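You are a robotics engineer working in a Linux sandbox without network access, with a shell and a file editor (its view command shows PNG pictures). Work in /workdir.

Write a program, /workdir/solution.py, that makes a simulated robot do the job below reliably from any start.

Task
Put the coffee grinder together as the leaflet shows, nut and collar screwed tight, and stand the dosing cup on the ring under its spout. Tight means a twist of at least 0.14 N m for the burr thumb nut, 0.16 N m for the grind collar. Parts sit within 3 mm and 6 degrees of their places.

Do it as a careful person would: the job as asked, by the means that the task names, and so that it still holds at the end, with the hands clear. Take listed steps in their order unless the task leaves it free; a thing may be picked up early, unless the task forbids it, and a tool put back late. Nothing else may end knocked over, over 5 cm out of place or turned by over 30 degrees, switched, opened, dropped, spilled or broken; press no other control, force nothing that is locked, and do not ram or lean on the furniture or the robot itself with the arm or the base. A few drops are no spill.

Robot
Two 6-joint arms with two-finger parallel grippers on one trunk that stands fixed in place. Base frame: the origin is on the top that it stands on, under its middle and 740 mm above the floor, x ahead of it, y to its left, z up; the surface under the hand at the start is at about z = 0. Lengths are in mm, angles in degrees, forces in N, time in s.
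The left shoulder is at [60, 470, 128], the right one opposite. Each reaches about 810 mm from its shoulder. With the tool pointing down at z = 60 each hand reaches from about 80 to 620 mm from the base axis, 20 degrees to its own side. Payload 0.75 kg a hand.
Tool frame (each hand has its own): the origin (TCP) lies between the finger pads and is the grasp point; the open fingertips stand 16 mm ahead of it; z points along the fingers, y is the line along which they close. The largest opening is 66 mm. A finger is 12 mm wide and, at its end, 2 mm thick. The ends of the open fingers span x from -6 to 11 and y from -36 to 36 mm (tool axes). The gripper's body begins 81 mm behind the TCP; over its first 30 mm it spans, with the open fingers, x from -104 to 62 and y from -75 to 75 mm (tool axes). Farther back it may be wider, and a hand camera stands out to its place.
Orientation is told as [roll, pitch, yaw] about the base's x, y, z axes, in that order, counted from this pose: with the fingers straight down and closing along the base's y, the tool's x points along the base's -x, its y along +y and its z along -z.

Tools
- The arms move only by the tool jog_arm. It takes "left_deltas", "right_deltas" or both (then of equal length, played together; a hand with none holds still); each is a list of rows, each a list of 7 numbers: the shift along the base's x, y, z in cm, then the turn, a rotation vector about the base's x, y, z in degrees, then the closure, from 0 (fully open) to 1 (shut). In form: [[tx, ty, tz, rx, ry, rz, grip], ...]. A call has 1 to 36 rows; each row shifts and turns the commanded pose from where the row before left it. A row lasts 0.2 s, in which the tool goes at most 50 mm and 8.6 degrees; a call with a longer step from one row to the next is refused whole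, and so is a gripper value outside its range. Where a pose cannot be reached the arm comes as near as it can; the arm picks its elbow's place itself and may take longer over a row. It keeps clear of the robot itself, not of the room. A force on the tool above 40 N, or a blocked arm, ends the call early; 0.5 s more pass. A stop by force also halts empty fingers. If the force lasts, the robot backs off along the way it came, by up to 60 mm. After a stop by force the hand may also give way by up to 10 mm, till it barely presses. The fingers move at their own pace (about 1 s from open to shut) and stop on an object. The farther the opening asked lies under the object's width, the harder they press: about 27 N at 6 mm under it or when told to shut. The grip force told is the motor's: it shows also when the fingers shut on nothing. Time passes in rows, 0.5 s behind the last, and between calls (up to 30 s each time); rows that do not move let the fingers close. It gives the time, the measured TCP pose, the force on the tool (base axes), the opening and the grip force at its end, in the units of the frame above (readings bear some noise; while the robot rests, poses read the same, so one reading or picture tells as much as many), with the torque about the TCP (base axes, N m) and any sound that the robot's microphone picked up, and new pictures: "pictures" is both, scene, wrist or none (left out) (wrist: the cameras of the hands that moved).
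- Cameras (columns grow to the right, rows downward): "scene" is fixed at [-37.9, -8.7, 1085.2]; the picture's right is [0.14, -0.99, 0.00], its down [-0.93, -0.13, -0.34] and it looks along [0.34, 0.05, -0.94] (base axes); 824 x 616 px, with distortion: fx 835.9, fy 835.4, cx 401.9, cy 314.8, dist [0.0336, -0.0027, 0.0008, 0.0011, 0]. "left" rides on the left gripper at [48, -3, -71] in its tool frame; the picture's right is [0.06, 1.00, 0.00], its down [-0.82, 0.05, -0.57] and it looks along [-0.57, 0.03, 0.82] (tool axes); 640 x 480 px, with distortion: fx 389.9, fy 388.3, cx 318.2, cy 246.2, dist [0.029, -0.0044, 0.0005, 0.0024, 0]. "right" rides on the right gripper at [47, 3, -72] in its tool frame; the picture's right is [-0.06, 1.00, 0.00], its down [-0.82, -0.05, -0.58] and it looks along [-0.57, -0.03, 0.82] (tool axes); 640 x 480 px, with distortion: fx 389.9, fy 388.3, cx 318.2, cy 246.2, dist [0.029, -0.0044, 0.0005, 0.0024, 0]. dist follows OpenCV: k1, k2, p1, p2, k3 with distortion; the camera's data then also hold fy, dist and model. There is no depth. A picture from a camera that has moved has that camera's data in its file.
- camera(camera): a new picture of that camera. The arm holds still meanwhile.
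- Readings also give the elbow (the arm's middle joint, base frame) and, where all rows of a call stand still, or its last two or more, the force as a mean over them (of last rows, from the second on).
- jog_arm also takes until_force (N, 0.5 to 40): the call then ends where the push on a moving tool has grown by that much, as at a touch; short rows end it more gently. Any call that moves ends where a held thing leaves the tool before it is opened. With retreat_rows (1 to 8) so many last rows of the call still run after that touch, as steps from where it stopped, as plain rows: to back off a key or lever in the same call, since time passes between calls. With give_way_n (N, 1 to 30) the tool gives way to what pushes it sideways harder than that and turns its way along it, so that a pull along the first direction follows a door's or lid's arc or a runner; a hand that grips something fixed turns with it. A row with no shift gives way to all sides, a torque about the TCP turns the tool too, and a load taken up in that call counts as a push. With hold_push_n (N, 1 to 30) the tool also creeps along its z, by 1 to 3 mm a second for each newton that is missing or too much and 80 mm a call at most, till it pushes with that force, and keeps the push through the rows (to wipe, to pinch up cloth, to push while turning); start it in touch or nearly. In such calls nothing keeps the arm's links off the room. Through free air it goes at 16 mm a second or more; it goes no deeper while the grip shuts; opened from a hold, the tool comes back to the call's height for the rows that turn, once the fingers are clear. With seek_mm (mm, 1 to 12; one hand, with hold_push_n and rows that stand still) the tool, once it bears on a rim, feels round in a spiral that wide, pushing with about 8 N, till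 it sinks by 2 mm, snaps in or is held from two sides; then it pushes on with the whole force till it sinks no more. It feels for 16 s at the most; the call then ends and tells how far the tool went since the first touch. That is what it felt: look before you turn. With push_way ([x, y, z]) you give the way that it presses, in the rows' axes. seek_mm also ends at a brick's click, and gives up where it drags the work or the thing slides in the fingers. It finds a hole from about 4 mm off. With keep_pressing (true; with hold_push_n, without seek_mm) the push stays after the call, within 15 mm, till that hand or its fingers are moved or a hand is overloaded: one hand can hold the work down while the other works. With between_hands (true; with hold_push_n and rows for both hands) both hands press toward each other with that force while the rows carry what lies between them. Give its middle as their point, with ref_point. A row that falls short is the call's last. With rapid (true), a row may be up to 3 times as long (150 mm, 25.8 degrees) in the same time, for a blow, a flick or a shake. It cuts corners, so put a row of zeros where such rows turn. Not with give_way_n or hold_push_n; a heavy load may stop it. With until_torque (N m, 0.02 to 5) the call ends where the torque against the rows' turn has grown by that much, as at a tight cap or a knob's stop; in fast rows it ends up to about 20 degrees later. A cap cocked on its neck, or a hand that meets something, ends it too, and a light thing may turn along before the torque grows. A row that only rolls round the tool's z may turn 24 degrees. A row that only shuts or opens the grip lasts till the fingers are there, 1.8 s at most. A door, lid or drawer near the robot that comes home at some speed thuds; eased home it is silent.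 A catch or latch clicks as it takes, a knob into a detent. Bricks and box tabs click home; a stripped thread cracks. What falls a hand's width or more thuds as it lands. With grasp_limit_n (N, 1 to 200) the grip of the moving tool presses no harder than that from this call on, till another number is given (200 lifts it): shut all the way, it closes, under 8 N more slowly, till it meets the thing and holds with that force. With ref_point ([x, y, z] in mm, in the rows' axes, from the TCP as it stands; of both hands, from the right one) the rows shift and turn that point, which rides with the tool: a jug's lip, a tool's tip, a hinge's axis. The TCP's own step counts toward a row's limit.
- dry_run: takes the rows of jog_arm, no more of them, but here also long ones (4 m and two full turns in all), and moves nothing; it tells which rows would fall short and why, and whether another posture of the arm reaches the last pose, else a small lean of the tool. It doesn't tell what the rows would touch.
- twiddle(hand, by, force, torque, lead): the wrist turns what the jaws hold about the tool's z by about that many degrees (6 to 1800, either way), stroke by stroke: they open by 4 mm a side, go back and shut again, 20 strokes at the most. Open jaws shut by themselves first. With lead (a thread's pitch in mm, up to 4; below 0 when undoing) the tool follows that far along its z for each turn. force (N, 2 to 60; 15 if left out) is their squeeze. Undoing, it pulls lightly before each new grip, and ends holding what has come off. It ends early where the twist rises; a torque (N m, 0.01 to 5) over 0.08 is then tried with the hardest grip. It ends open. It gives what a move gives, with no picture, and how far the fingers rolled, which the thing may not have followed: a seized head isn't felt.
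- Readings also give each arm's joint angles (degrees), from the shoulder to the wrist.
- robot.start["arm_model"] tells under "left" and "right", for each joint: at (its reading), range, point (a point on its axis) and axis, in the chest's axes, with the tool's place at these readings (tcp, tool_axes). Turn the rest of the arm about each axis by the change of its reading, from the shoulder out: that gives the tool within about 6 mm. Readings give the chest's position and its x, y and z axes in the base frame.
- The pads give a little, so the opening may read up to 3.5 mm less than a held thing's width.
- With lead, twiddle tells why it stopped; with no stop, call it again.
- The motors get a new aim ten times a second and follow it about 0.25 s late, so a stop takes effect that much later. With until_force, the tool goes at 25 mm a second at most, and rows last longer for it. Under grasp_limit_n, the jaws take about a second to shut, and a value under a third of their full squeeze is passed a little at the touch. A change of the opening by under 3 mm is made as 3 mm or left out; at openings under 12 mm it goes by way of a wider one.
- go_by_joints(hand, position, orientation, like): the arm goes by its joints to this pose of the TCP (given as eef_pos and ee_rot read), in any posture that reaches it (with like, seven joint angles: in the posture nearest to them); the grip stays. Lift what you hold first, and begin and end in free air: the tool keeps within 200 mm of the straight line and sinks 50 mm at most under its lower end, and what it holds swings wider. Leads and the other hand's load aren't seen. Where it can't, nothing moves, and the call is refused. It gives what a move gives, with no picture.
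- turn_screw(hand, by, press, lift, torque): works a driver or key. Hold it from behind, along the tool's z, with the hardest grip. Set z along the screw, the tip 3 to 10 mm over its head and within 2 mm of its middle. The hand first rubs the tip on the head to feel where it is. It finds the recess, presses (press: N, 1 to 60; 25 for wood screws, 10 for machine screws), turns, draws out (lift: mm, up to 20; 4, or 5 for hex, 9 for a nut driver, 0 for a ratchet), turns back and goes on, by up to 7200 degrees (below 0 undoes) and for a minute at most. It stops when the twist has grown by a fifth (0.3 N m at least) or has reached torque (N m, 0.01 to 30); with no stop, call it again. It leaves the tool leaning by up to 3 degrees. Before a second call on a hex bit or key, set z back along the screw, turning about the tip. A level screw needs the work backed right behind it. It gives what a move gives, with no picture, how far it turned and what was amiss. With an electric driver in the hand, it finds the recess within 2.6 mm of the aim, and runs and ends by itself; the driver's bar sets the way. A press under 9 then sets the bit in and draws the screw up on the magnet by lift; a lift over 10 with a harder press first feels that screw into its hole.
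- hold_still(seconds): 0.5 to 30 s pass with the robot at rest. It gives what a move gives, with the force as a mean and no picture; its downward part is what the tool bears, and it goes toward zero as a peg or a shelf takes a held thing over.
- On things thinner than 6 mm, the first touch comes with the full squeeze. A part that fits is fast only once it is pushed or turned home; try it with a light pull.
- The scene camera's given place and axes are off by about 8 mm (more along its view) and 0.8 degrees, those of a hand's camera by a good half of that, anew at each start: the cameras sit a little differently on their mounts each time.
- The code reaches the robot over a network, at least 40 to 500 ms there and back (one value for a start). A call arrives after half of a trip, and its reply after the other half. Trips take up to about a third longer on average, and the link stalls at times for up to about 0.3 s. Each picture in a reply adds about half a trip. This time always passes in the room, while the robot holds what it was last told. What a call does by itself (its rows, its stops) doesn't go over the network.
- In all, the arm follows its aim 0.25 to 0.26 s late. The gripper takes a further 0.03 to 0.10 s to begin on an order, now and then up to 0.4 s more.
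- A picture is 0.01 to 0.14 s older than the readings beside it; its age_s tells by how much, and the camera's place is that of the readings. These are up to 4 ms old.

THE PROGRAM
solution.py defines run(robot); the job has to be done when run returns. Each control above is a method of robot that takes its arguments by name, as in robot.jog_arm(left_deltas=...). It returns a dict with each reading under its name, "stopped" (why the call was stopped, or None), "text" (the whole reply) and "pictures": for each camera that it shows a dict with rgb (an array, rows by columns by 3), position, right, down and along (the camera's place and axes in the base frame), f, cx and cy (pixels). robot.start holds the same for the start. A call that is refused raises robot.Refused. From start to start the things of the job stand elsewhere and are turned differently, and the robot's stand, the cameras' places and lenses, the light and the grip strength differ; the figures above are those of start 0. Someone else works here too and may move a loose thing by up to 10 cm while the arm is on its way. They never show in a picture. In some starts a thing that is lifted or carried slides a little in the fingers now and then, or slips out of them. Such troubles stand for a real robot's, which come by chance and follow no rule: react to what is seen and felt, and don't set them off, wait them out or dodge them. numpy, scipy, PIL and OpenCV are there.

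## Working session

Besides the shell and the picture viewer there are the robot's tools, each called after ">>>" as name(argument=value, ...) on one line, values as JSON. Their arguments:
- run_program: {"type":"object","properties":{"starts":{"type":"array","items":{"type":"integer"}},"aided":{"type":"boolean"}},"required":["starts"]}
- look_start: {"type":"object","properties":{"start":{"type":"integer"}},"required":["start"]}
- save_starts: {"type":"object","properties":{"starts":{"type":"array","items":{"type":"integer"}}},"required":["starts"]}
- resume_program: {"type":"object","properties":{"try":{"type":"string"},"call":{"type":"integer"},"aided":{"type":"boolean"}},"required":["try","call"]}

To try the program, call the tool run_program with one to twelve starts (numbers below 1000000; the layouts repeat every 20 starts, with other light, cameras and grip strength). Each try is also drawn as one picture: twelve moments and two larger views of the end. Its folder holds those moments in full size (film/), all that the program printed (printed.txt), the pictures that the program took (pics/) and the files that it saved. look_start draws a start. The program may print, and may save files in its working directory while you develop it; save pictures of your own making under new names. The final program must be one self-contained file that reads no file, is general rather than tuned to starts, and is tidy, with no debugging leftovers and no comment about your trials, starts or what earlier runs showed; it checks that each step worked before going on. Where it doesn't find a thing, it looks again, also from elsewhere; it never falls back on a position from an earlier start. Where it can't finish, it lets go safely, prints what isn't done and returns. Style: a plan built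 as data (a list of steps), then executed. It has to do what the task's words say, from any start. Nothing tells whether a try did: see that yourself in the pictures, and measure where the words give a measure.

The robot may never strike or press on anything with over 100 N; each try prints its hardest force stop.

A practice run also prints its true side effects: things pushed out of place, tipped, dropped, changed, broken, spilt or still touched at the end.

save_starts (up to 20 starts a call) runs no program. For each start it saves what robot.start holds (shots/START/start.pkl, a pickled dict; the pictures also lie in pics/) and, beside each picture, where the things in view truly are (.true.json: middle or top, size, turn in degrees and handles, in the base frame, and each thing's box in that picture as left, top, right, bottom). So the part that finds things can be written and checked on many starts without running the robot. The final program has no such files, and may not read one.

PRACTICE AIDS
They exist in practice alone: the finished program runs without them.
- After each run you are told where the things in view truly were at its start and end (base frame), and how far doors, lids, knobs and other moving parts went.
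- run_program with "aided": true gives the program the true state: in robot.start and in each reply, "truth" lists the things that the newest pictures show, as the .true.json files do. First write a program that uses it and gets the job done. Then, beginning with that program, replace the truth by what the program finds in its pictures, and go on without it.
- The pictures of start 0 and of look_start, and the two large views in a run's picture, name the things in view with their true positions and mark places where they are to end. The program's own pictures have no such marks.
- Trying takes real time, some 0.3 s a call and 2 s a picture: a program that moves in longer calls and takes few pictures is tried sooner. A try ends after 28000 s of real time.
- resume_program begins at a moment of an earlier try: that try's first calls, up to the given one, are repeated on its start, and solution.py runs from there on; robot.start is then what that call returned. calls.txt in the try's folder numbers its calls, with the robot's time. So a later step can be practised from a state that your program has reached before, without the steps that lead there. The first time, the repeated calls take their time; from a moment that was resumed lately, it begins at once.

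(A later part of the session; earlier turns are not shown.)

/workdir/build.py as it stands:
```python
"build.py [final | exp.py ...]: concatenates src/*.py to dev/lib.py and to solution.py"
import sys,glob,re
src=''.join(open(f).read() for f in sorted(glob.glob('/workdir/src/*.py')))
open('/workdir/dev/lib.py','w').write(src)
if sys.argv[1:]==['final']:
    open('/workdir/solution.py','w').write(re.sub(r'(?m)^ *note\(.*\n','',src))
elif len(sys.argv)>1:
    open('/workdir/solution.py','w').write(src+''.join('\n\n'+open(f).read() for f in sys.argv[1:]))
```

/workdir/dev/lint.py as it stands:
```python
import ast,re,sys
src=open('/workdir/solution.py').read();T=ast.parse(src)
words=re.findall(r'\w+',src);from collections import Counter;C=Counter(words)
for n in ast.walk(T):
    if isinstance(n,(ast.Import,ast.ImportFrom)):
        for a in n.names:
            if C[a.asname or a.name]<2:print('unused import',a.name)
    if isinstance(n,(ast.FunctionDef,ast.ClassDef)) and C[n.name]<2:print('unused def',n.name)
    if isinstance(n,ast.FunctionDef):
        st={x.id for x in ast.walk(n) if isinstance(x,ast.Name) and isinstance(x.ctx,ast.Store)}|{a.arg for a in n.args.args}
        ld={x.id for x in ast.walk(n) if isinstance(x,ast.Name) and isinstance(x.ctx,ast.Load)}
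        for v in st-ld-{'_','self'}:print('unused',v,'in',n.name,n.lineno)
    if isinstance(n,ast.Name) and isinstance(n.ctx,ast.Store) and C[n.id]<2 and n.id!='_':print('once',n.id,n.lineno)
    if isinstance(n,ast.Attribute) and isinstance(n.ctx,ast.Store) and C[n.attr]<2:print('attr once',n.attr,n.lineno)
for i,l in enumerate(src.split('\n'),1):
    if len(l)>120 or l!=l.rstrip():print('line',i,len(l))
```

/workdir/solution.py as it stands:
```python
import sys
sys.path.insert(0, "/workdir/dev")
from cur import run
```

```bash
cd /workdir; sed -n 1640,2184p dev/final_a.py
```

```text
            if room.distance(target - np.outer(range(50, int(distance + farther), 10), camera[:3, 2])).min() > 3:
                return q
    return None


# ---------------------------------------------------------------- looking

SURVEY = [((260, 380), -10, -10), ((440, 470), -150, 0), ((440, 470), -70, 0), ((370, 180), 60, 0),
          ((370, 180), -15, 0), ((370, 180), -90, 0), ((260, 120), -200, 0), ((110, 240), -30, -10),
          ((110, 240), -80, -10)]


def wake(cell):
    """Takes both arms to rest, and learns from its own fingers how each camera is mounted."""
    for arm in cell.arms.values():
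        arm.anchor()
        arm.move([np.r_[arm.q[0], RESTING[arm.hand][1:]], RESTING[arm.hand]])
    for arm in cell.arms.values():
        place = Place(Fingers(0), np.eye(4), spread(.02, .02, .02, .02), hand=arm.hand)
        for opening, depths in ((FULL_OPENING, (-12, -6, 0, 6, 12)), (20, (0,))):
            arm.set_opening(opening)
            picture = cell.snapshot(arm)
            seen, covariance = cell.world.expect(picture, place)
            fit = locate(picture, Fingers(arm.opening), [shift(d * Z) @ seen for d in depths], covariance, keep=5)
            if fit and fit.support > .45:
                cell.world.record(picture, place, fit)
                cell.world.adjust()
        arm.set_opening(FULL_OPENING)


def survey(cell, twist):
    """Pictures of the whole table; the twist varies the views."""
    pictures = []
    for arm in cell.arms.values():
        arm.other.rest()
        side = SIDE[arm.hand]
        for (x, y), yaw, tilt in SURVEY:
            postures = [arm.rig.joints(tool_pose([x, y * side, z], (yaw + twist) * side, tilt)) for z in (320, 370)]
            for q in [q for q in postures if comfort(q) >= 0 and arm.room().clearance(q)[0] > 30][:1]:
                arm.travel(q)
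                pictures.append(cell.picture(arm))
        arm.rest()
    return pictures


def pictures_around(cell, spot, distance):
    """Pictures of the table around a spot, from several sides."""
    pictures = []
    for arm in cell.arms.values():
        heading = bearing(spot - arm.rig.shoulder)
        for turned in (-60, 0, 60) if norm(spot - arm.rig.shoulder) < 400 + distance * 1.2 else ():
            arm.other.rest()
            q = viewpoint(arm, spot * (1, 1, 0), distance, heading + turned, 0)
            if q is not None:
                arm.travel(q)
                pictures.append(cell.picture(arm))
    return pictures


def forget(thing, spot):
    thing.place, thing.last_spot = None, spot


def rule_out(thing):
    """Takes a thing off the map, and distrusts the spot from then on."""
    thing.misses += (thing.middle,)
    forget(thing, thing.middle)


def recover_place(cell, thing):
    """Seeks a thing that is not on the map: near where it last was, then all over the table."""
    if thing.place:
        return
    last = thing.last_spot
    searches = [(partial(pictures_around, cell, last, 330), 180)] * bool(last.any())
    searches += [(partial(survey, cell, twist), 1000) for twist in (20, -25)]
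    for search, within in searches:
        pictures = search()
        for _ in range(3):
            if not find(cell.world, pictures, thing, last, within):
                break
            spot = thing.middle
            if find(cell.world, pictures_around(cell, spot, 190 + thing.shape.radius), thing, spot, 40):
                return
            thing.misses += (spot,)
    raise Trouble(f"the {thing.name} is nowhere to be seen")


def view(arm, things, target, distance, yaw, tilt):
    """Looks at things from near this view; tells for each whether it shows."""
    q = viewpoint(arm, target, distance, yaw, tilt)
    if q is None:
        return [None] * len(things)
    arm.travel(q)
    return arm.cell.look(arm, *things)


def take_stock(cell):
    """Maps the table, and the grinder from close by."""
    world = cell.world
    pictures = survey(cell, 0)
    if not find(world, pictures, world.grinder):
        pictures += survey(cell, 20)
    for thing in world.things.values():
        if not thing.place:
            find(world, pictures, thing)
    if not world.grinder.place:
        raise Trouble("the grinder is nowhere to be seen")
    find_wall(world, pictures)
    del pictures
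    for thing in world.things.values():
        if thing.width:
            recover_place(cell, thing)
    for arm in cell.arms.values():
        arm.other.rest()
        for turned, distance, tilt in ((-45, 260, 20), (45, 260, 20), (0, 230, 40)):
            target = apply(world.grinder.place.pose, Grinder.SEAT * Z)
            view(arm, [world.grinder], target, distance, bearing(target - arm.rig.shoulder) + turned, tilt)


# ---------------------------------------------------------------- taking and setting down

def pick(cell, part, grasp):
    arm = grasp.arm
    arm.other.rest()
    arm.set_opening(FULL_OPENING)
    pose, fallen = grasp.on(part), not upright(part.place.pose)
    hover = shift(4 * fallen * Z)
    yaw, tilt = bearing(pose[:3, 1]) - 90, np.arcsin(pose[2, 0]) / -DEG
    side = np.sign((bearing(part.middle - arm.rig.shoulder) - yaw + 180) % 360 - 179.9)
    shown = [view(arm, [part], part.middle, distance + part.width / 2, yaw + side * turned, max(tilt, 0))[0]
             for turned, distance in ((55, 190), (0, 160))]
    there = any(shown) and shown[-1] is not False
    if there:
        arm.set_opening(part.width + 18)
        arm.approach(grasp.on(part))
        there = cell.look(arm, part) != [False]
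    if there:
        arm.glide(hover @ grasp.on(part))
        cell.look(arm, part)
        arm.settle(hover @ grasp.on(part), PINCH, .7, 1)
        if fallen:
            arm.push([arm.joints(grasp.on(part))])
        arm.set_opening(0, grasp_limit_n=part.squeeze)
    if not (there and arm.grips(part)):
        arm.set_opening(part.width + 18)
        arm.withdraw()
        rule_out(part)
        raise Trouble(f"the {part.name} is not where it was")
    part.taken_from = part.place.pose @ grasp.stance
    part.hold(arm.hand, grasp.held(part), .6 + fallen, 1)
    cell.look(arm, part)
    arm.rise(LIFT)
    check_hold(arm, part)


def check_hold(arm, part, *others):
    """Feels whether the part is still in the hand, and looks how it sits there."""
    if not arm.grips(part):
        raise Trouble(f"the {part.name} has slipped from the {arm.hand} hand")
    return arm.cell.look(arm, *others, part)


def let_go(arm, part):
    """Opens the fingers, leaving the part where it is, and backs the hand off."""
    pose = arm.tool @ part.place.pose
    arm.push([arm.q])
    arm.set_opening(part.width + 7)
    part.put(pose, SEATED, LOOSE)
    arm.glide(arm.tool @ shift(-BACK * Z))


def set_down(arm, part):
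    """Puts the held part on a free spot of the table, as nearly upright as the grip allows, or else back."""
    choices = *table_goals(arm.cell.world, part), [table_goal(part.taken_from)]
    options = (best_course(arm, part, inv(part.place.pose), goals) for goals in choices)
    course = next((course for effort, course in options if np.isfinite(effort)), None)
    if course is None:
        raise Trouble(f"there is no place to set the {part.name} down")
    high, low, spot = course.way
    arm.travel(arm.joints(course.tool(high)))
    check_hold(arm, part)
    course.glide(low, 2, 1.5)
    course.press(spot - 4 * unit(low))
    check_hold(arm, part)
    let_go(arm, part)
    if upright(course.base.place.pose):
        part.put(shift(part.place.pose[:3, 3] * (1, 1, 0)), spread(3, .2, .2, .01))
    else:
        arm.snags.append(arm.q)
        arm.withdraw()
        forget(part, part.middle)


def fetch(cell, part, goals):
    """Gets a part into a hand that can bring it to one of the goals, by way of the table if need be."""
    for _ in range(4):
        recover_place(cell, part)
        if not part.place.hand:
            grasps = (choose_grasp(cell, part, some) for some in (goals, *table_goals(cell.world, part)))
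            grasp = next(filter(None, grasps), None)
            if grasp is None:
                rule_out(part)
                raise Trouble(f"neither hand can take the {part.name}")
            pick(cell, part, grasp)
        arm = cell.arms[part.place.hand]
        effort, course = best_course(arm, part, inv(part.place.pose), goals)
        if np.isfinite(effort):
            return course
        set_down(arm, part)
    raise Trouble(f"neither hand can bring the {part.name} to its place")


# ---------------------------------------------------------------- fitting parts

@dataclass
class Seat:
    """A part's place in the grinder's frame. Its foot passes a loose mouth, then the rim of the close fit."""
    foot: np.ndarray
    rim: float
    mouth: float

    def at(self, height):
        return np.r_[self.foot[:2], height]

    def goals(self, grinder, twist=0):
        heights = (grinder.shape.height + 25, self.mouth + 7, self.foot[2])
        return [Goal(grinder, np.array([self.at(z) for z in heights]), twist)]


def jostle(thing):
    """Allows for a small slide of a thing that has been touched."""
    thing.put(thing.place.pose, spread(1, .01, .01, .5))


def line_up(cell, course, foot):
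    """Holds a part over its place, measures it against the grinder with both cameras, and brings it near."""
    arm, part, grinder = course.arm, course.part, cell.world.grinder
    arm.other.rest()
    arm.travel(arm.joints(course.tool(course.way[0])))
    shown = check_hold(arm, part, grinder)[:1]
    target = apply(grinder.place.pose, (course.way[0] + foot) / 2)
    heading = bearing(target - arm.other.rig.shoulder)
    to_closing_line = (bearing(arm.tool[:3, 1]) - heading + 90) % 180 - 90
    arm.other.set_opening(FULL_OPENING)
    shown += view(arm.other, [grinder, part], target, 220, heading + to_closing_line / 2, 35)[:1]
    arm.other.rest()
    if not any(shown):
        forget(grinder, target)
        raise Trouble("the grinder is not where it was")
    course.glide(foot, 1.5, 2)
    check_hold(arm, part, grinder)


def feel_in(course):
    """Lets the robot feel for the opening that the part stands on."""
    arm = course.arm
    arm.play([arm.aim] * 10, hold_push_n=8, seek_mm=5, push_way=[0, 0, -1])
    arm.aim, arm.anchored = arm.lead(arm.q, 0), False


def lower(cell, course, seat):
    """Works a part down into its seat. Where it stalls it is rubbed about, and at last the robot feels for the way."""
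    arm, part, depth, stalls = course.arm, course.part, seat.foot[2], 0
    deep_enough = depth + np.clip((seat.rim - depth) / 3, 2.5, 5)
    line_up(cell, course, seat.at(seat.mouth + 7))
    course.glide(seat.at(seat.rim + 2.5), .45, 1)
    while (height := course.foot[2]) > (deep_enough if stalls else depth + 1) and stalls < 5:
        target = max(height - 7, depth - 3)
        if stalls:
            course.rub(seat.at(target - stalls), .7 * stalls)
        else:
            course.press(seat.at(target))
        if course.foot[2] > max((height + target) / 2, depth + 1):
            stalls += 1
            check_hold(arm, part)
    if course.foot[2] > deep_enough:
        feel_in(course)
    check_hold(arm, part)
    jostle(cell.world.grinder)
    if course.foot[2] > deep_enough:
        arm.snags.append(arm.q)
        arm.rise(course.way[0][2] - course.foot[2])
        raise Trouble(f"the {part.name} does not go in")


def glances(arm, things, target):
    """Looks at things from where the hand is, then from other sides; yields what each picture shows."""
    yield arm.cell.look(arm, *things)
    for each, turned in product((arm, arm.other), (45, -45)):
        each.other.rest()
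        each.set_opening(FULL_OPENING)
        yield view(each, things, target, 170, bearing(target - each.rig.shoulder) + turned, 25)


def confirm(cell, arm, part, foot):
    """Checks that a part sits at its place, and counts it to the grinder from then on."""
    grinder = cell.world.grinder
    part.put(grinder.place.pose @ shift(foot), SEATED, None if isinstance(part.shape, Coil) else LOOSE)
    arm.set_opening(FULL_OPENING)
    seen = False
    for _, shown in glances(arm, [grinder, part], part.middle):
        placed, seen = inv(grinder.place.pose) @ part.place.pose, seen or shown
        if shown and norm(placed[:3, 3] - foot) < 2.8 and between(placed[:3, 2], Z) < 6:
            grinder.shape.add(part.shape, foot)
            part.place = None
            return
    if not seen:
        forget(part, part.middle)
    raise Trouble(f"the {part.name} does not sit right")


def insert(cell, part, seat):
    course = fetch(cell, part, seat.goals(cell.world.grinder))
    lower(cell, course, seat)
    let_go(course.arm, part)
    confirm(cell, course.arm, part, seat.foot)


# ---------------------------------------------------------------- screwing

@dataclass
class Thread:
    """A thread on the grinder's axis, whose last turns are made in steps split this finely.

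    It is tight once, in so many grips, the twist has been up by rise (N m) over so many steps.
    """
    start: Seat
    end: float
    pitch: float
    split: int
    rise: float
    steps: int
    grips: int


FIRST_TURN, MOST_RISE = 96, .27


def start_thread(cell, part, thread):
    """Sets a part on its thread, gives it a first turn and pulls to see that it has caught."""
    seat = thread.start
    course = fetch(cell, part, seat.goals(cell.world.grinder, FIRST_TURN))
    arm = course.arm
    if seat.rim - seat.foot[2] > 3:
        lower(cell, course, seat)
    else:
        line_up(cell, course, seat.at(seat.mouth + 7))
        course.glide(seat.at(seat.rim + 2.5), .45, 1)
        course.press(seat.foot - 3 * Z)
        course.rub(seat.foot - 3 * Z, 1.2)
    arm.anchor()
    foot = course.foot
    arm.push([arm.joints(course.tool(foot - 3 * Z, angle)) for angle in range(6, FIRST_TURN + 1, 6)])
    course.spin -= FIRST_TURN
    course.press(course.foot + 10 * Z)
    jostle(cell.world.grinder)
    check_hold(arm, part)
    if course.foot[2] > seat.foot[2] + 3.5:
        arm.rise(course.way[0][2] - course.foot[2])
        raise Trouble(f"the {part.name} has not caught its thread")
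    let_go(arm, part)
    part.put(cell.world.grinder.place.pose @ shift(seat.foot), SEATED, LOOSE)


def height_on_axis(cell, part):
    """How high a part sits on the grinder's axis; infinite if it is elsewhere."""
    if not part.place or part.place.hand:
        return np.inf
    placed = inv(cell.world.grinder.place.pose) @ part.place.pose
    return placed[2, 3] if norm(placed[:2, 3]) < 4 and between(placed[:3, 2], Z) < 12 else np.inf


def take_up(cell, part, thread, stroke):
    """Takes a new grip on a part that is on its thread, at the start of a stroke."""
    arm, grinder = stroke.arm, cell.world.grinder
    jostle(grinder)
    part.put(grinder.place.pose @ shift(stroke.height * Z), SEATED, LOOSE)
    shown = cell.look(arm, grinder, part)[1]
    if shown is False:
        forget(part, part.place.pose[:3, 3])
    if height_on_axis(cell, part) < thread.start.rim + 2:
        stroke.height = max(height_on_axis(cell, part), thread.end)
        arm.settle(stroke.tool(stroke.spins[0]), PINCH, .8, 1.2)
        arm.set_opening(0, grasp_limit_n=part.squeeze)
        if arm.grips(part):
            return
    arm.set_opening(part.width + 10)
    raise Trouble(f"the {part.name} is not on its thread")


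def bites(stroke, thread, usual, rises, split):
    """Turns step by step, and stops where the twist has risen over its usual values."""
    for twist, easy in zip(stroke.twists(split), np.repeat(usual, split)):
        rises.append(twist - easy)
        if rises[-1] > MOST_RISE or sum(rises[-thread.steps:]) > thread.rise * thread.steps:
            rises.clear()
            return True
    return False


def tighten(cell, part, thread):
    """Turns a part down its thread, stroke by stroke, until it is tight."""
    stroke = best_stroke(cell, part, height_on_axis(cell, part), thread.end)
    arm, first, last = stroke.arm, *stroke.spins[[0, -1]]
    arm.other.rest()
    arm.set_opening(part.width + 10)
    arm.approach(stroke.tool(first))
    cell.look(arm, cell.world.grinder, part)
    arm.glide(stroke.tool(first))
    easy, rises, tight, sink = [list(stroke.twists())], [], 0, thread.pitch * (first - last) / 360
    for _ in range(int(2 * (stroke.height - thread.end) / sink) + 10):
        arm.move(stroke.postures(stroke.spin, first))
        take_up(cell, part, thread, stroke)
        left, usual = stroke.height - thread.end, np.median(easy, axis=0)
        if left < sink + 1.5:
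            tight += bites(stroke, thread, usual, rises, thread.split) and left < sink + 1
        elif len(easy) > 2:
            arm.push(stroke.postures(first, last), 20)
        elif not bites(stroke, thread, usual, rises, 1):
            easy.append(usual + rises[-len(usual):])
        arm.set_opening(part.width + 10)
        if tight >= thread.grips and left < 1:
            jostle(cell.world.grinder)
            arm.glide(arm.tool @ shift(-BACK * Z))
            confirm(cell, arm, part, thread.end * Z)
            return
        stroke.height = max(stroke.height - sink, thread.end)
    raise Trouble(f"the {part.name} does not come tight")


def screw_on(cell, part, thread):
    if height_on_axis(cell, part) > thread.start.rim + 2:
        start_thread(cell, part, thread)
    tighten(cell, part, thread)


# ---------------------------------------------------------------- the cup

def cup_goals(cell, cup):
    """The ways in under the spout that are clear for the cup."""
    grinder, room = cell.world.grinder, planning_room(cell.arms["left"], cup, FULL_OPENING)
    over, ways = Grinder.RING + 5 * Z, []
    for side in (-Y, X, -X, unit(X - Y), unit(-X - Y)):
        way = np.array([over + 55 * side + 30 * Z, over + 55 * side, over + 28 * side, over, Grinder.RING])
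        if room.distance(apply(grinder.place.pose, way[:3, None] + cup.shape.skin)).min() > 3:
            ways.append(way)
    return [Goal(grinder, way) for way in ways]


def stand_cup(cell, cup):
    course = fetch(cell, cup, cup_goals(cell, cup))
    line_up(cell, course, course.way[1])
    course.glide(course.way[-2], 1, 1.5)
    check_hold(course.arm, cup, cell.world.grinder)
    course.glide(course.way[-2] - 2 * Z, .6, 1)
    course.press(Grinder.RING - 3 * Z)
    check_hold(course.arm, cup)
    let_go(course.arm, cup)
    confirm(cell, course.arm, cup, Grinder.RING)


# ---------------------------------------------------------------- the plan

@dataclass
class Step:
    task: str
    skill: object
    part: str = None
    details: tuple = ()


def pocket(index):
    return Seat(Grinder.POCKETS[index] + Grinder.POCKET_FLOOR * Z, Grinder.SEAT, Grinder.SEAT)


NUT_THREAD = Thread(Seat(168.3 * Z, Grinder.SHAFT_TOP, Grinder.SHAFT_TOP), end=161, pitch=1.25,
                    split=2, rise=.075, steps=9, grips=3)
COLLAR_THREAD = Thread(Seat(141.5 * Z, Grinder.SEAT, 176), end=137, pitch=1.5, split=3, rise=.19, steps=3, grips=2)

PLAN = [
    Step("calibrate the cameras", wake),
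    Step("find the grinder and its parts", take_stock),
    Step("put the first spring into its pocket", insert, "spring 1", (pocket(0),)),
    Step("put the second spring into its pocket", insert, "spring 2", (pocket(1),)),
    Step("put the third spring into its pocket", insert, "spring 3", (pocket(2),)),
    Step("slide the cone burr onto the shaft", insert, "cone burr",
         (Seat(Grinder.FLOOR * Z, Grinder.SHAFT_TOP, Grinder.SHAFT_TOP),)),
    Step("screw the thumb nut tight on the shaft", screw_on, "thumb nut", (NUT_THREAD,)),
    Step("set the ring burr on the springs", insert, "ring burr", (Seat(139 * Z, Grinder.SEAT, 176),)),
    Step("screw the collar tight over the ring burr", screw_on, "collar", (COLLAR_THREAD,)),
    Step("put the hopper into the collar", insert, "hopper", (Seat(176.6 * Z, 188.5, 188.5),)),
    Step("put the lid on the hopper", insert, "lid", (Seat(237.4 * Z, 244.5, 244.5),)),
    Step("stand the cup on the ring under the spout", stand_cup, "cup"),
]


def regain(cell):
    """After a mishap: notes what has left a hand."""
    for arm in cell.arms.values():
        part = arm.load
        if part and not arm.grips(part):
            forget(part, apply(arm.tool, PINCH))
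            arm.set_opening(FULL_OPENING)


def perform(cell, step, tries=8):
    """Carries out a step, with new tries after mishaps; returns the last trouble, or None."""
    part = [cell.world.things[step.part]] if step.part else []
    for attempt in range(tries):
        try:
            regain(cell)
            for arm in cell.arms.values():
                if arm.load and attempt % 3 == 2:
                    set_down(arm, arm.load)
            if part:
                recover_place(cell, cell.world.grinder)
            step.skill(cell, *part, *step.details)
            return None
        except MISHAPS as trouble:
            last = trouble
    return last


def clear_hands(cell):
    """Sets down whatever is still held, and takes both arms to rest."""
    regain(cell)
    for arm in cell.arms.values():
        with suppress(*MISHAPS):
            if arm.load:
                set_down(arm, arm.load)
        with suppress(*MISHAPS):
            arm.rest()


def run(robot):
    cell = Cell(robot)
    for number, step in enumerate(PLAN):
        trouble = perform(cell, step)
        if trouble:
            print(f"Not done, as {trouble}: " + "; ".join(step.task for step in PLAN[number:]))
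            break
    else:
        print("The grinder is assembled and the cup stands under its spout.")
    clear_hands(cell)
```

```bash
cd /workdir; python3 build.py final; diff solution.py dev/final_a.py && echo same; python3 dev/lint.py; grep -n "note(\|open(\|pickle\|truth" solution.py; python3 -c "import solution"
```

```text
same
unused eye in edges 250
unused eye in edges 375
```

>>> run_program(starts=[107,108,109,111,112,116,118,119,120,121,133,134])

```text
start 107: the program ran to its end; ended at 1626 s after 1037 calls; force stops 0; side effects: none; picture: runs/040_start107/film.png
truly, at the start (base frame, mm): coffee grinder middle [236.0, 122.0, 85.0], turned -83.0 degrees; burr spring middle [351.0, 1.0, 13.0], turned 18.0 degrees; burr spring middle [263.0, 412.0, 13.0], turned -123.0 degrees; burr spring middle [74.0, 186.0, 13.0], turned 146.0 degrees; cone burr middle [403.0, 187.0, 17.0], turned -165.0 degrees; ring burr middle [255.0, 509.0, 15.0], turned 93.0 degrees; bean hopper middle [296.0, -283.0, 34.0], turned -1.0 degrees; hopper lid middle [390.0, -142.0, 14.0], turned 74.0 degrees; dosing cup middle [459.0, 21.0, 29.0], turned 126.0 degrees; burr thumb nut middle [232.0, 295.0, 8.0], turned 71.0 degrees; grind collar middle [274.0, -130.0, 26.0], turned -81.0 degrees; spring block middle [320.0, 325.0, 8.0], turned -90.0 degrees; grinder leaflet middle [555.0, 370.0, 133.0], turned -91.0 degrees
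truly, at the end (base frame, mm): coffee grinder middle [237.0, 122.0, 85.0], turned -83.0 degrees; bean hopper middle [265.0, 125.0, 211.0], turned 115.0 degrees; hopper lid middle [265.0, 125.0, 252.0], turned 166.0 degrees; dosing cup middle [170.0, 116.0, 39.0], turned 91.0 degrees; grind collar middle [264.0, 125.0, 163.0], turned -63.0 degrees; spring block middle [320.0, 325.0, 8.0], turned -90.0 degrees; grinder leaflet middle [555.0, 370.0, 133.0], turned -91.0 degrees
The grinder is assembled and the cup stands under its spout.

start 108: the program ran to its end; ended at 1678 s after 1130 calls; force stops 0; side effects: none; picture: runs/040_start108/film.png
truly, at the start (base frame, mm): coffee grinder middle [281.0, 126.0, 85.0], turned -99.0 degrees; burr spring middle [131.0, 157.0, 13.0], turned -73.0 degrees; burr spring middle [420.0, 255.0, 13.0], turned 22.0 degrees; burr spring middle [245.0, 251.0, 13.0], turned 69.0 degrees; cone burr middle [455.0, 39.0, 17.0], turned 111.0 degrees; ring burr middle [219.0, 335.0, 15.0], turned 49.0 degrees; bean hopper middle [473.0, -166.0, 34.0], turned -17.0 degrees; hopper lid middle [192.0, -186.0, 14.0], turned -132.0 degrees; dosing cup middle [336.0, -13.0, 29.0], turned 95.0 degrees; burr thumb nut middle [310.0, -83.0, 8.0], turned 39.0 degrees; grind collar middle [335.0, -178.0, 26.0], turned 108.0 degrees; spring block middle [370.0, 325.0, 8.0], turned -90.0 degrees; grinder leaflet middle [592.0, 385.0, 133.0], turned -88.0 degrees
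truly, at the end (base frame, mm): coffee grinder middle [279.0, 130.0, 85.0], turned -101.0 degrees; bean hopper middle [306.0, 125.0, 211.0], turned -35.0 degrees; hopper lid middle [307.0, 125.0, 252.0], turned -108.0 degrees; dosing cup middle [215.0, 146.0, 39.0], turned 61.0 degrees; grind collar middle [307.0, 125.0, 163.0], turned 129.0 degrees; spring block middle [370.0, 325.0, 8.0], turned -90.0 degrees; grinder leaflet middle [592.0, 385.0, 133.0], turned -88.0 degrees
The grinder is assembled and the cup stands under its spout.

start 109: the program ran to its end; ended at 1910 s after 1031 calls; force stops 0; side effects: none; picture: runs/040_start109/film.png
truly, at the start (base frame, mm): coffee grinder middle [235.0, -11.0, 85.0], turned 95.0 degrees; burr spring middle [112.0, 265.0, 13.0], turned 3.0 degrees; burr spring middle [265.0, 233.0, 13.0], turned 158.0 degrees; burr spring middle [188.0, 134.0, 13.0], turned 52.0 degrees; cone burr middle [331.0, 399.0, 17.0], turned 170.0 degrees; ring burr middle [237.0, 317.0, 15.0], turned 59.0 degrees; bean hopper middle [233.0, -412.0, 34.0], turned 39.0 degrees; hopper lid middle [171.0, -186.0, 14.0], turned 61.0 degrees; dosing cup middle [-2.0, -136.0, 29.0], turned -59.0 degrees; burr thumb nut middle [243.0, 142.0, 8.0], turned 48.0 degrees; grind collar middle [318.0, -164.0, 26.0], turned -167.0 degrees; spring block middle [320.0, 225.0, 8.0], turned -90.0 degrees; grinder leaflet middle [517.0, 329.0, 133.0], turned -94.0 degrees
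truly, at the end (base frame, mm): coffee grinder middle [237.0, -13.0, 85.0], turned 94.0 degrees; bean hopper middle [209.0, -15.0, 211.0], turned 90.0 degrees; hopper lid middle [209.0, -15.0, 252.0], turned 63.0 degrees; dosing cup middle [301.0, -8.0, 39.0], turned -11.0 degrees; grind collar middle [209.0, -15.0, 163.0], turned -142.0 degrees; spring block middle [320.0, 225.0, 8.0], turned -90.0 degrees; grinder leaflet middle [517.0, 329.0, 133.0], turned -94.0 degrees
The grinder is assembled and the cup stands under its spout.

start 111: the program ran to its end; ended at 1920 s after 1019 calls; force stops 0; side effects: none; picture: runs/040_start111/film.png
truly, at the start (base frame, mm): coffee grinder middle [325.0, 117.0, 85.0], turned 92.0 degrees; burr spring middle [180.0, 73.0, 13.0], turned 104.0 degrees; burr spring middle [297.0, 227.0, 13.0], turned 58.0 degrees; burr spring middle [447.0, 217.0, 13.0], turned -178.0 degrees; cone burr middle [193.0, 280.0, 17.0], turned 106.0 degrees; ring burr middle [290.0, 296.0, 15.0], turned 128.0 degrees; bean hopper middle [444.0, -182.0, 34.0], turned -28.0 degrees; hopper lid middle [503.0, 40.0, 14.0], turned -49.0 degrees; dosing cup middle [170.0, -30.0, 29.0], turned -53.0 degrees; burr thumb nut middle [59.0, 298.0, 8.0], turned 11.0 degrees; grind collar middle [330.0, -195.0, 26.0], turned 98.0 degrees; spring block middle [370.0, 275.0, 8.0], turned -90.0 degrees; grinder leaflet middle [606.0, 360.0, 133.0], turned -92.0 degrees
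truly, at the end (base frame, mm): coffee grinder middle [325.0, 117.0, 85.0], turned 92.0 degrees; bean hopper middle [297.0, 116.0, 211.0], turned 58.0 degrees; hopper lid middle [297.0, 117.0, 252.0], turned -39.0 degrees; dosing cup middle [390.0, 118.0, 39.0], turned 178.0 degrees; grind collar middle [297.0, 116.0, 163.0], turned 115.0 degrees; spring block middle [370.0, 275.0, 8.0], turned -90.0 degrees; grinder leaflet middle [606.0, 360.0, 133.0], turned -92.0 degrees
The grinder is assembled and the cup stands under its spout.

start 112: the program ran to its end; ended at 1664 s after 1080 calls; force stops 0; side effects: none; picture: runs/040_start112/film.png
truly, at the start (base frame, mm): coffee grinder middle [232.0, 35.0, 85.0], turned -90.0 degrees; burr spring middle [384.0, 141.0, 13.0], turned -2.0 degrees; burr spring middle [428.0, 269.0, 13.0], turned -61.0 degrees; burr spring middle [415.0, 374.0, 13.0], turned -26.0 degrees; cone burr middle [67.0, 40.0, 17.0], turned 175.0 degrees; ring burr middle [217.0, 256.0, 15.0], turned 62.0 degrees; bean hopper middle [169.0, -86.0, 34.0], turned 112.0 degrees; hopper lid middle [476.0, 6.0, 14.0], turned -7.0 degrees; dosing cup middle [250.0, -265.0, 29.0], turned 35.0 degrees; burr thumb nut middle [39.0, 147.0, 8.0], turned 78.0 degrees; grind collar middle [444.0, -263.0, 26.0], turned -77.0 degrees; spring block middle [320.0, 275.0, 8.0], turned -90.0 degrees; grinder leaflet middle [554.0, 323.0, 133.0], turned -92.0 degrees
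truly, at the end (base frame, mm): coffee grinder middle [232.0, 34.0, 85.0], turned -90.0 degrees; bean hopper middle [260.0, 35.0, 211.0], turned 143.0 degrees; hopper lid middle [259.0, 35.0, 252.0], turned -34.0 degrees; dosing cup middle [167.0, 36.0, 39.0], turned -11.0 degrees; grind collar middle [260.0, 35.0, 163.0], turned 0.0 degrees; spring block middle [320.0, 275.0, 8.0], turned -90.0 degrees; grinder leaflet middle [554.0, 323.0, 133.0], turned -92.0 degrees
The grinder is assembled and the cup stands under its spout.

start 116: the program ran to its end; ended at 2115 s after 1255 calls; force stops 0; side effects: none; picture: runs/040_start116/film.png
truly, at the start (base frame, mm): coffee grinder middle [219.0, 111.0, 85.0], turned -18.0 degrees; burr spring middle [400.0, -85.0, 13.0], turned 1.0 degrees; burr spring middle [385.0, 198.0, 13.0], turned -22.0 degrees; burr spring middle [493.0, 114.0, 13.0], turned -2.0 degrees; cone burr middle [243.0, -110.0, 17.0], turned -8.0 degrees; ring burr middle [394.0, 362.0, 15.0], turned 177.0 degrees; bean hopper middle [120.0, -278.0, 34.0], turned -48.0 degrees; hopper lid middle [633.0, -78.0, 14.0], turned 100.0 degrees; dosing cup middle [419.0, -151.0, 29.0], turned 102.0 degrees; burr thumb nut middle [453.0, 14.0, 8.0], turned 44.0 degrees; grind collar middle [395.0, -283.0, 26.0], turned 30.0 degrees; spring block middle [420.0, 225.0, 8.0], turned -90.0 degrees; grinder leaflet middle [584.0, 385.0, 133.0], turned -97.0 degrees
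truly, at the end (base frame, mm): coffee grinder middle [209.0, 110.0, 85.0], turned -23.0 degrees; bean hopper middle [221.0, 135.0, 211.0], turned 55.0 degrees; hopper lid middle [221.0, 134.0, 252.0], turned 141.0 degrees; dosing cup middle [185.0, 49.0, 39.0], turned -31.0 degrees; grind collar middle [220.0, 136.0, 163.0], turned 168.0 degrees; spring block middle [420.0, 225.0, 8.0], turned -90.0 degrees; grinder leaflet middle [584.0, 385.0, 133.0], turned -97.0 degrees
The grinder is assembled and the cup stands under its spout.

start 118: the program ran to its end; ended at 2212 s after 1325 calls; force stops 0; side effects: none; picture: runs/040_start118/film.png
truly, at the start (base frame, mm): coffee grinder middle [244.0, 28.0, 85.0], turned 95.0 degrees; burr spring middle [501.0, 349.0, 13.0], turned 27.0 degrees; burr spring middle [311.0, 249.0, 13.0], turned 88.0 degrees; burr spring middle [363.0, 333.0, 13.0], turned -38.0 degrees; cone burr middle [166.0, 280.0, 17.0], turned 132.0 degrees; ring burr middle [238.0, 490.0, 15.0], turned -25.0 degrees; bean hopper middle [477.0, -161.0, 34.0], turned 46.0 degrees; hopper lid middle [239.0, -226.0, 14.0], turned 97.0 degrees; dosing cup middle [432.0, 118.0, 29.0], turned -37.0 degrees; burr thumb nut middle [477.0, 254.0, 8.0], turned -108.0 degrees; grind collar middle [477.0, -2.0, 26.0], turned -44.0 degrees; spring block middle [420.0, 325.0, 8.0], turned -90.0 degrees; grinder leaflet middle [644.0, 367.0, 133.0], turned -94.0 degrees
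truly, at the end (base frame, mm): coffee grinder middle [244.0, 28.0, 85.0], turned 95.0 degrees; bean hopper middle [216.0, 25.0, 211.0], turned 11.0 degrees; hopper lid middle [217.0, 26.0, 252.0], turned 119.0 degrees; dosing cup middle [310.0, 32.0, 39.0], turned -155.0 degrees; grind collar middle [216.0, 25.0, 163.0], turned -59.0 degrees; spring block middle [420.0, 325.0, 8.0], turned -90.0 degrees
The grinder is assembled and the cup stands under its spout.

start 119: the program ran to its end; ended at 2113 s after 1119 calls; force stops 0; side effects: none; picture: runs/040_start119/film.png
truly, at the start (base frame, mm): coffee grinder middle [282.0, 87.0, 85.0], turned -85.0 degrees; burr spring middle [345.0, 356.0, 13.0], turned -30.0 degrees; burr spring middle [418.0, 136.0, 13.0], turned 121.0 degrees; burr spring middle [423.0, 92.0, 13.0], turned 87.0 degrees; cone burr middle [242.0, 415.0, 17.0], turned 30.0 degrees; ring burr middle [315.0, 272.0, 15.0], turned 82.0 degrees; bean hopper middle [501.0, -270.0, 34.0], turned -131.0 degrees; hopper lid middle [356.0, -147.0, 14.0], turned -33.0 degrees; dosing cup middle [242.0, -89.0, 29.0], turned 118.0 degrees; burr thumb nut middle [495.0, 185.0, 8.0], turned -70.0 degrees; grind collar middle [492.0, -70.0, 26.0], turned -176.0 degrees; spring block middle [420.0, 275.0, 8.0], turned -90.0 degrees; grinder leaflet middle [643.0, 306.0, 133.0], turned -88.0 degrees
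truly, at the end (base frame, mm): coffee grinder middle [283.0, 88.0, 85.0], turned -86.0 degrees; bean hopper middle [311.0, 90.0, 211.0], turned -147.0 degrees; hopper lid middle [311.0, 89.0, 252.0], turned -87.0 degrees; dosing cup middle [217.0, 83.0, 39.0], turned -170.0 degrees; grind collar middle [311.0, 90.0, 163.0], turned -168.0 degrees; spring block middle [420.0, 275.0, 8.0], turned -90.0 degrees
The grinder is assembled and the cup stands under its spout.

start 120: the program ran to its end; ended at 1839 s after 1171 calls; force stops 0; side effects: none; picture: runs/040_start120/film.png
truly, at the start (base frame, mm): coffee grinder middle [281.0, -39.0, 85.0], turned -88.0 degrees; burr spring middle [383.0, 88.0, 13.0], turned 110.0 degrees; burr spring middle [274.0, 100.0, 13.0], turned 157.0 degrees; burr spring middle [311.0, 175.0, 13.0], turned 147.0 degrees; cone burr middle [140.0, 113.0, 17.0], turned 33.0 degrees; ring burr middle [229.0, 424.0, 15.0], turned -87.0 degrees; bean hopper middle [499.0, -72.0, 34.0], turned 159.0 degrees; hopper lid middle [399.0, -363.0, 14.0], turned 127.0 degrees; dosing cup middle [483.0, -216.0, 29.0], turned 134.0 degrees; burr thumb nut middle [245.0, 135.0, 8.0], turned -128.0 degrees; grind collar middle [274.0, -246.0, 26.0], turned -84.0 degrees; spring block middle [370.0, 225.0, 8.0], turned -90.0 degrees; grinder leaflet middle [567.0, 273.0, 133.0], turned -100.0 degrees
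truly, at the end (base frame, mm): coffee grinder middle [281.0, -41.0, 85.0], turned -89.0 degrees; bean hopper middle [309.0, -40.0, 211.0], turned 175.0 degrees; dosing cup middle [216.0, -41.0, 39.0], turned 161.0 degrees; grind collar middle [309.0, -40.0, 163.0], turned -51.0 degrees; spring block middle [370.0, 225.0, 8.0], turned -90.0 degrees; grinder leaflet middle [567.0, 273.0, 133.0], turned -100.0 degrees
The grinder is assembled and the cup stands under its spout.

start 121: the program ran to its end; ended at 1786 s after 1033 calls; force stops 0; side effects: none; picture: runs/040_start121/film.png
truly, at the start (base frame, mm): coffee grinder middle [305.0, -6.0, 85.0], turned -28.0 degrees; burr spring middle [294.0, 322.0, 13.0], turned -25.0 degrees; burr spring middle [272.0, 194.0, 13.0], turned -6.0 degrees; burr spring middle [136.0, 216.0, 13.0], turned 62.0 degrees; cone burr middle [161.0, 25.0, 17.0], turned -107.0 degrees; ring burr middle [52.0, 301.0, 15.0], turned 162.0 degrees; bean hopper middle [313.0, -330.0, 34.0], turned 167.0 degrees; hopper lid middle [258.0, -241.0, 14.0], turned -22.0 degrees; dosing cup middle [130.0, -288.0, 29.0], turned -30.0 degrees; burr thumb nut middle [384.0, 170.0, 8.0], turned 177.0 degrees; grind collar middle [498.0, -146.0, 26.0], turned -133.0 degrees; spring block middle [320.0, 225.0, 8.0], turned -90.0 degrees; grinder leaflet middle [551.0, 272.0, 133.0], turned -86.0 degrees
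truly, at the end (base frame, mm): coffee grinder middle [305.0, -6.0, 85.0], turned -28.0 degrees; bean hopper middle [318.0, 18.0, 211.0], turned -157.0 degrees; hopper lid middle [318.0, 19.0, 252.0], turned 84.0 degrees; dosing cup middle [276.0, -63.0, 39.0], turned 73.0 degrees; grind collar middle [319.0, 18.0, 163.0], turned -68.0 degrees; spring block middle [320.0, 225.0, 8.0], turned -90.0 degrees; grinder leaflet middle [551.0, 272.0, 133.0], turned -86.0 degrees
The grinder is assembled and the cup stands under its spout.

start 133: the program ran to its end; ended at 1831 s after 891 calls; force stops 0; side effects: none; picture: runs/040_start133/film.png
truly, at the start (base frame, mm): coffee grinder middle [502.0, -21.0, 85.0], turned 72.0 degrees; burr spring middle [326.0, 189.0, 13.0], turned -24.0 degrees; burr spring middle [236.0, 234.0, 13.0], turned -171.0 degrees; burr spring middle [254.0, 299.0, 13.0], turned -171.0 degrees; cone burr middle [434.0, 367.0, 17.0], turned 132.0 degrees; ring burr middle [266.0, 133.0, 15.0], turned 13.0 degrees; bean hopper middle [453.0, -193.0, 34.0], turned -118.0 degrees; hopper lid middle [423.0, -311.0, 14.0], turned -2.0 degrees; dosing cup middle [279.0, -88.0, 29.0], turned 111.0 degrees; burr thumb nut middle [352.0, 4.0, 8.0], turned 164.0 degrees; grind collar middle [197.0, -239.0, 26.0], turned -62.0 degrees; spring block middle [420.0, 225.0, 8.0], turned -90.0 degrees; grinder leaflet middle [650.0, 307.0, 133.0], turned -94.0 degrees
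truly, at the end (base frame, mm): coffee grinder middle [502.0, -21.0, 85.0], turned 72.0 degrees; burr spring middle [480.0, -36.0, 146.0], turned -49.0 degrees; burr spring middle [493.0, 4.0, 146.0], turned -86.0 degrees; burr spring middle [452.0, -5.0, 146.0], turned -78.0 degrees; cone burr middle [475.0, -12.0, 144.0], turned -163.0 degrees; ring burr middle [266.0, 133.0, 15.0], turned 13.0 degrees; bean hopper middle [453.0, -193.0, 34.0], turned -118.0 degrees; hopper lid middle [423.0, -311.0, 14.0], turned -2.0 degrees; dosing cup middle [334.0, -22.0, 29.0], turned 113.0 degrees; burr thumb nut middle [362.0, 5.0, 8.0], turned 175.0 degrees; grind collar middle [197.0, -239.0, 26.0], turned -62.0 degrees; spring block middle [420.0, 225.0, 8.0], turned -90.0 degrees
Not done, as the thumb nut is nowhere to be seen: screw the thumb nut tight on the shaft; set the ring burr on the springs; screw the collar tight over the ring burr; put the hopper into the collar; put the lid on the hopper; stand the cup on the ring under the spout

start 134: the program ran to its end; ended at 2000 s after 1270 calls; force stops 0; side effects: none; picture: runs/040_start134/film.png
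truly, at the start (base frame, mm): coffee grinder middle [488.0, -73.0, 85.0], turned 130.0 degrees; burr spring middle [293.0, 129.0, 13.0], turned -112.0 degrees; burr spring middle [501.0, 285.0, 13.0], turned -179.0 degrees; burr spring middle [350.0, 194.0, 13.0], turned 152.0 degrees; cone burr middle [511.0, 359.0, 17.0], turned 179.0 degrees; ring burr middle [132.0, 289.0, 15.0], turned 175.0 degrees; bean hopper middle [485.0, -375.0, 34.0], turned -147.0 degrees; hopper lid middle [537.0, -248.0, 14.0], turned -136.0 degrees; dosing cup middle [130.0, -211.0, 29.0], turned 93.0 degrees; burr thumb nut middle [259.0, 50.0, 8.0], turned -161.0 degrees; grind collar middle [197.0, -90.0, 26.0], turned -165.0 degrees; spring block middle [420.0, 225.0, 8.0], turned -90.0 degrees; grinder leaflet middle [648.0, 343.0, 133.0], turned -92.0 degrees
truly, at the end (base frame, mm): coffee grinder middle [488.0, -75.0, 85.0], turned 129.0 degrees; bean hopper middle [466.0, -92.0, 211.0], turned -121.0 degrees; hopper lid middle [466.0, -92.0, 252.0], turned -125.0 degrees; dosing cup middle [539.0, -34.0, 39.0], turned 115.0 degrees; grind collar middle [466.0, -93.0, 163.0], turned -159.0 degrees; spring block middle [420.0, 225.0, 8.0], turned -90.0 degrees
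The grinder is assembled and the cup stands under its spout.
```

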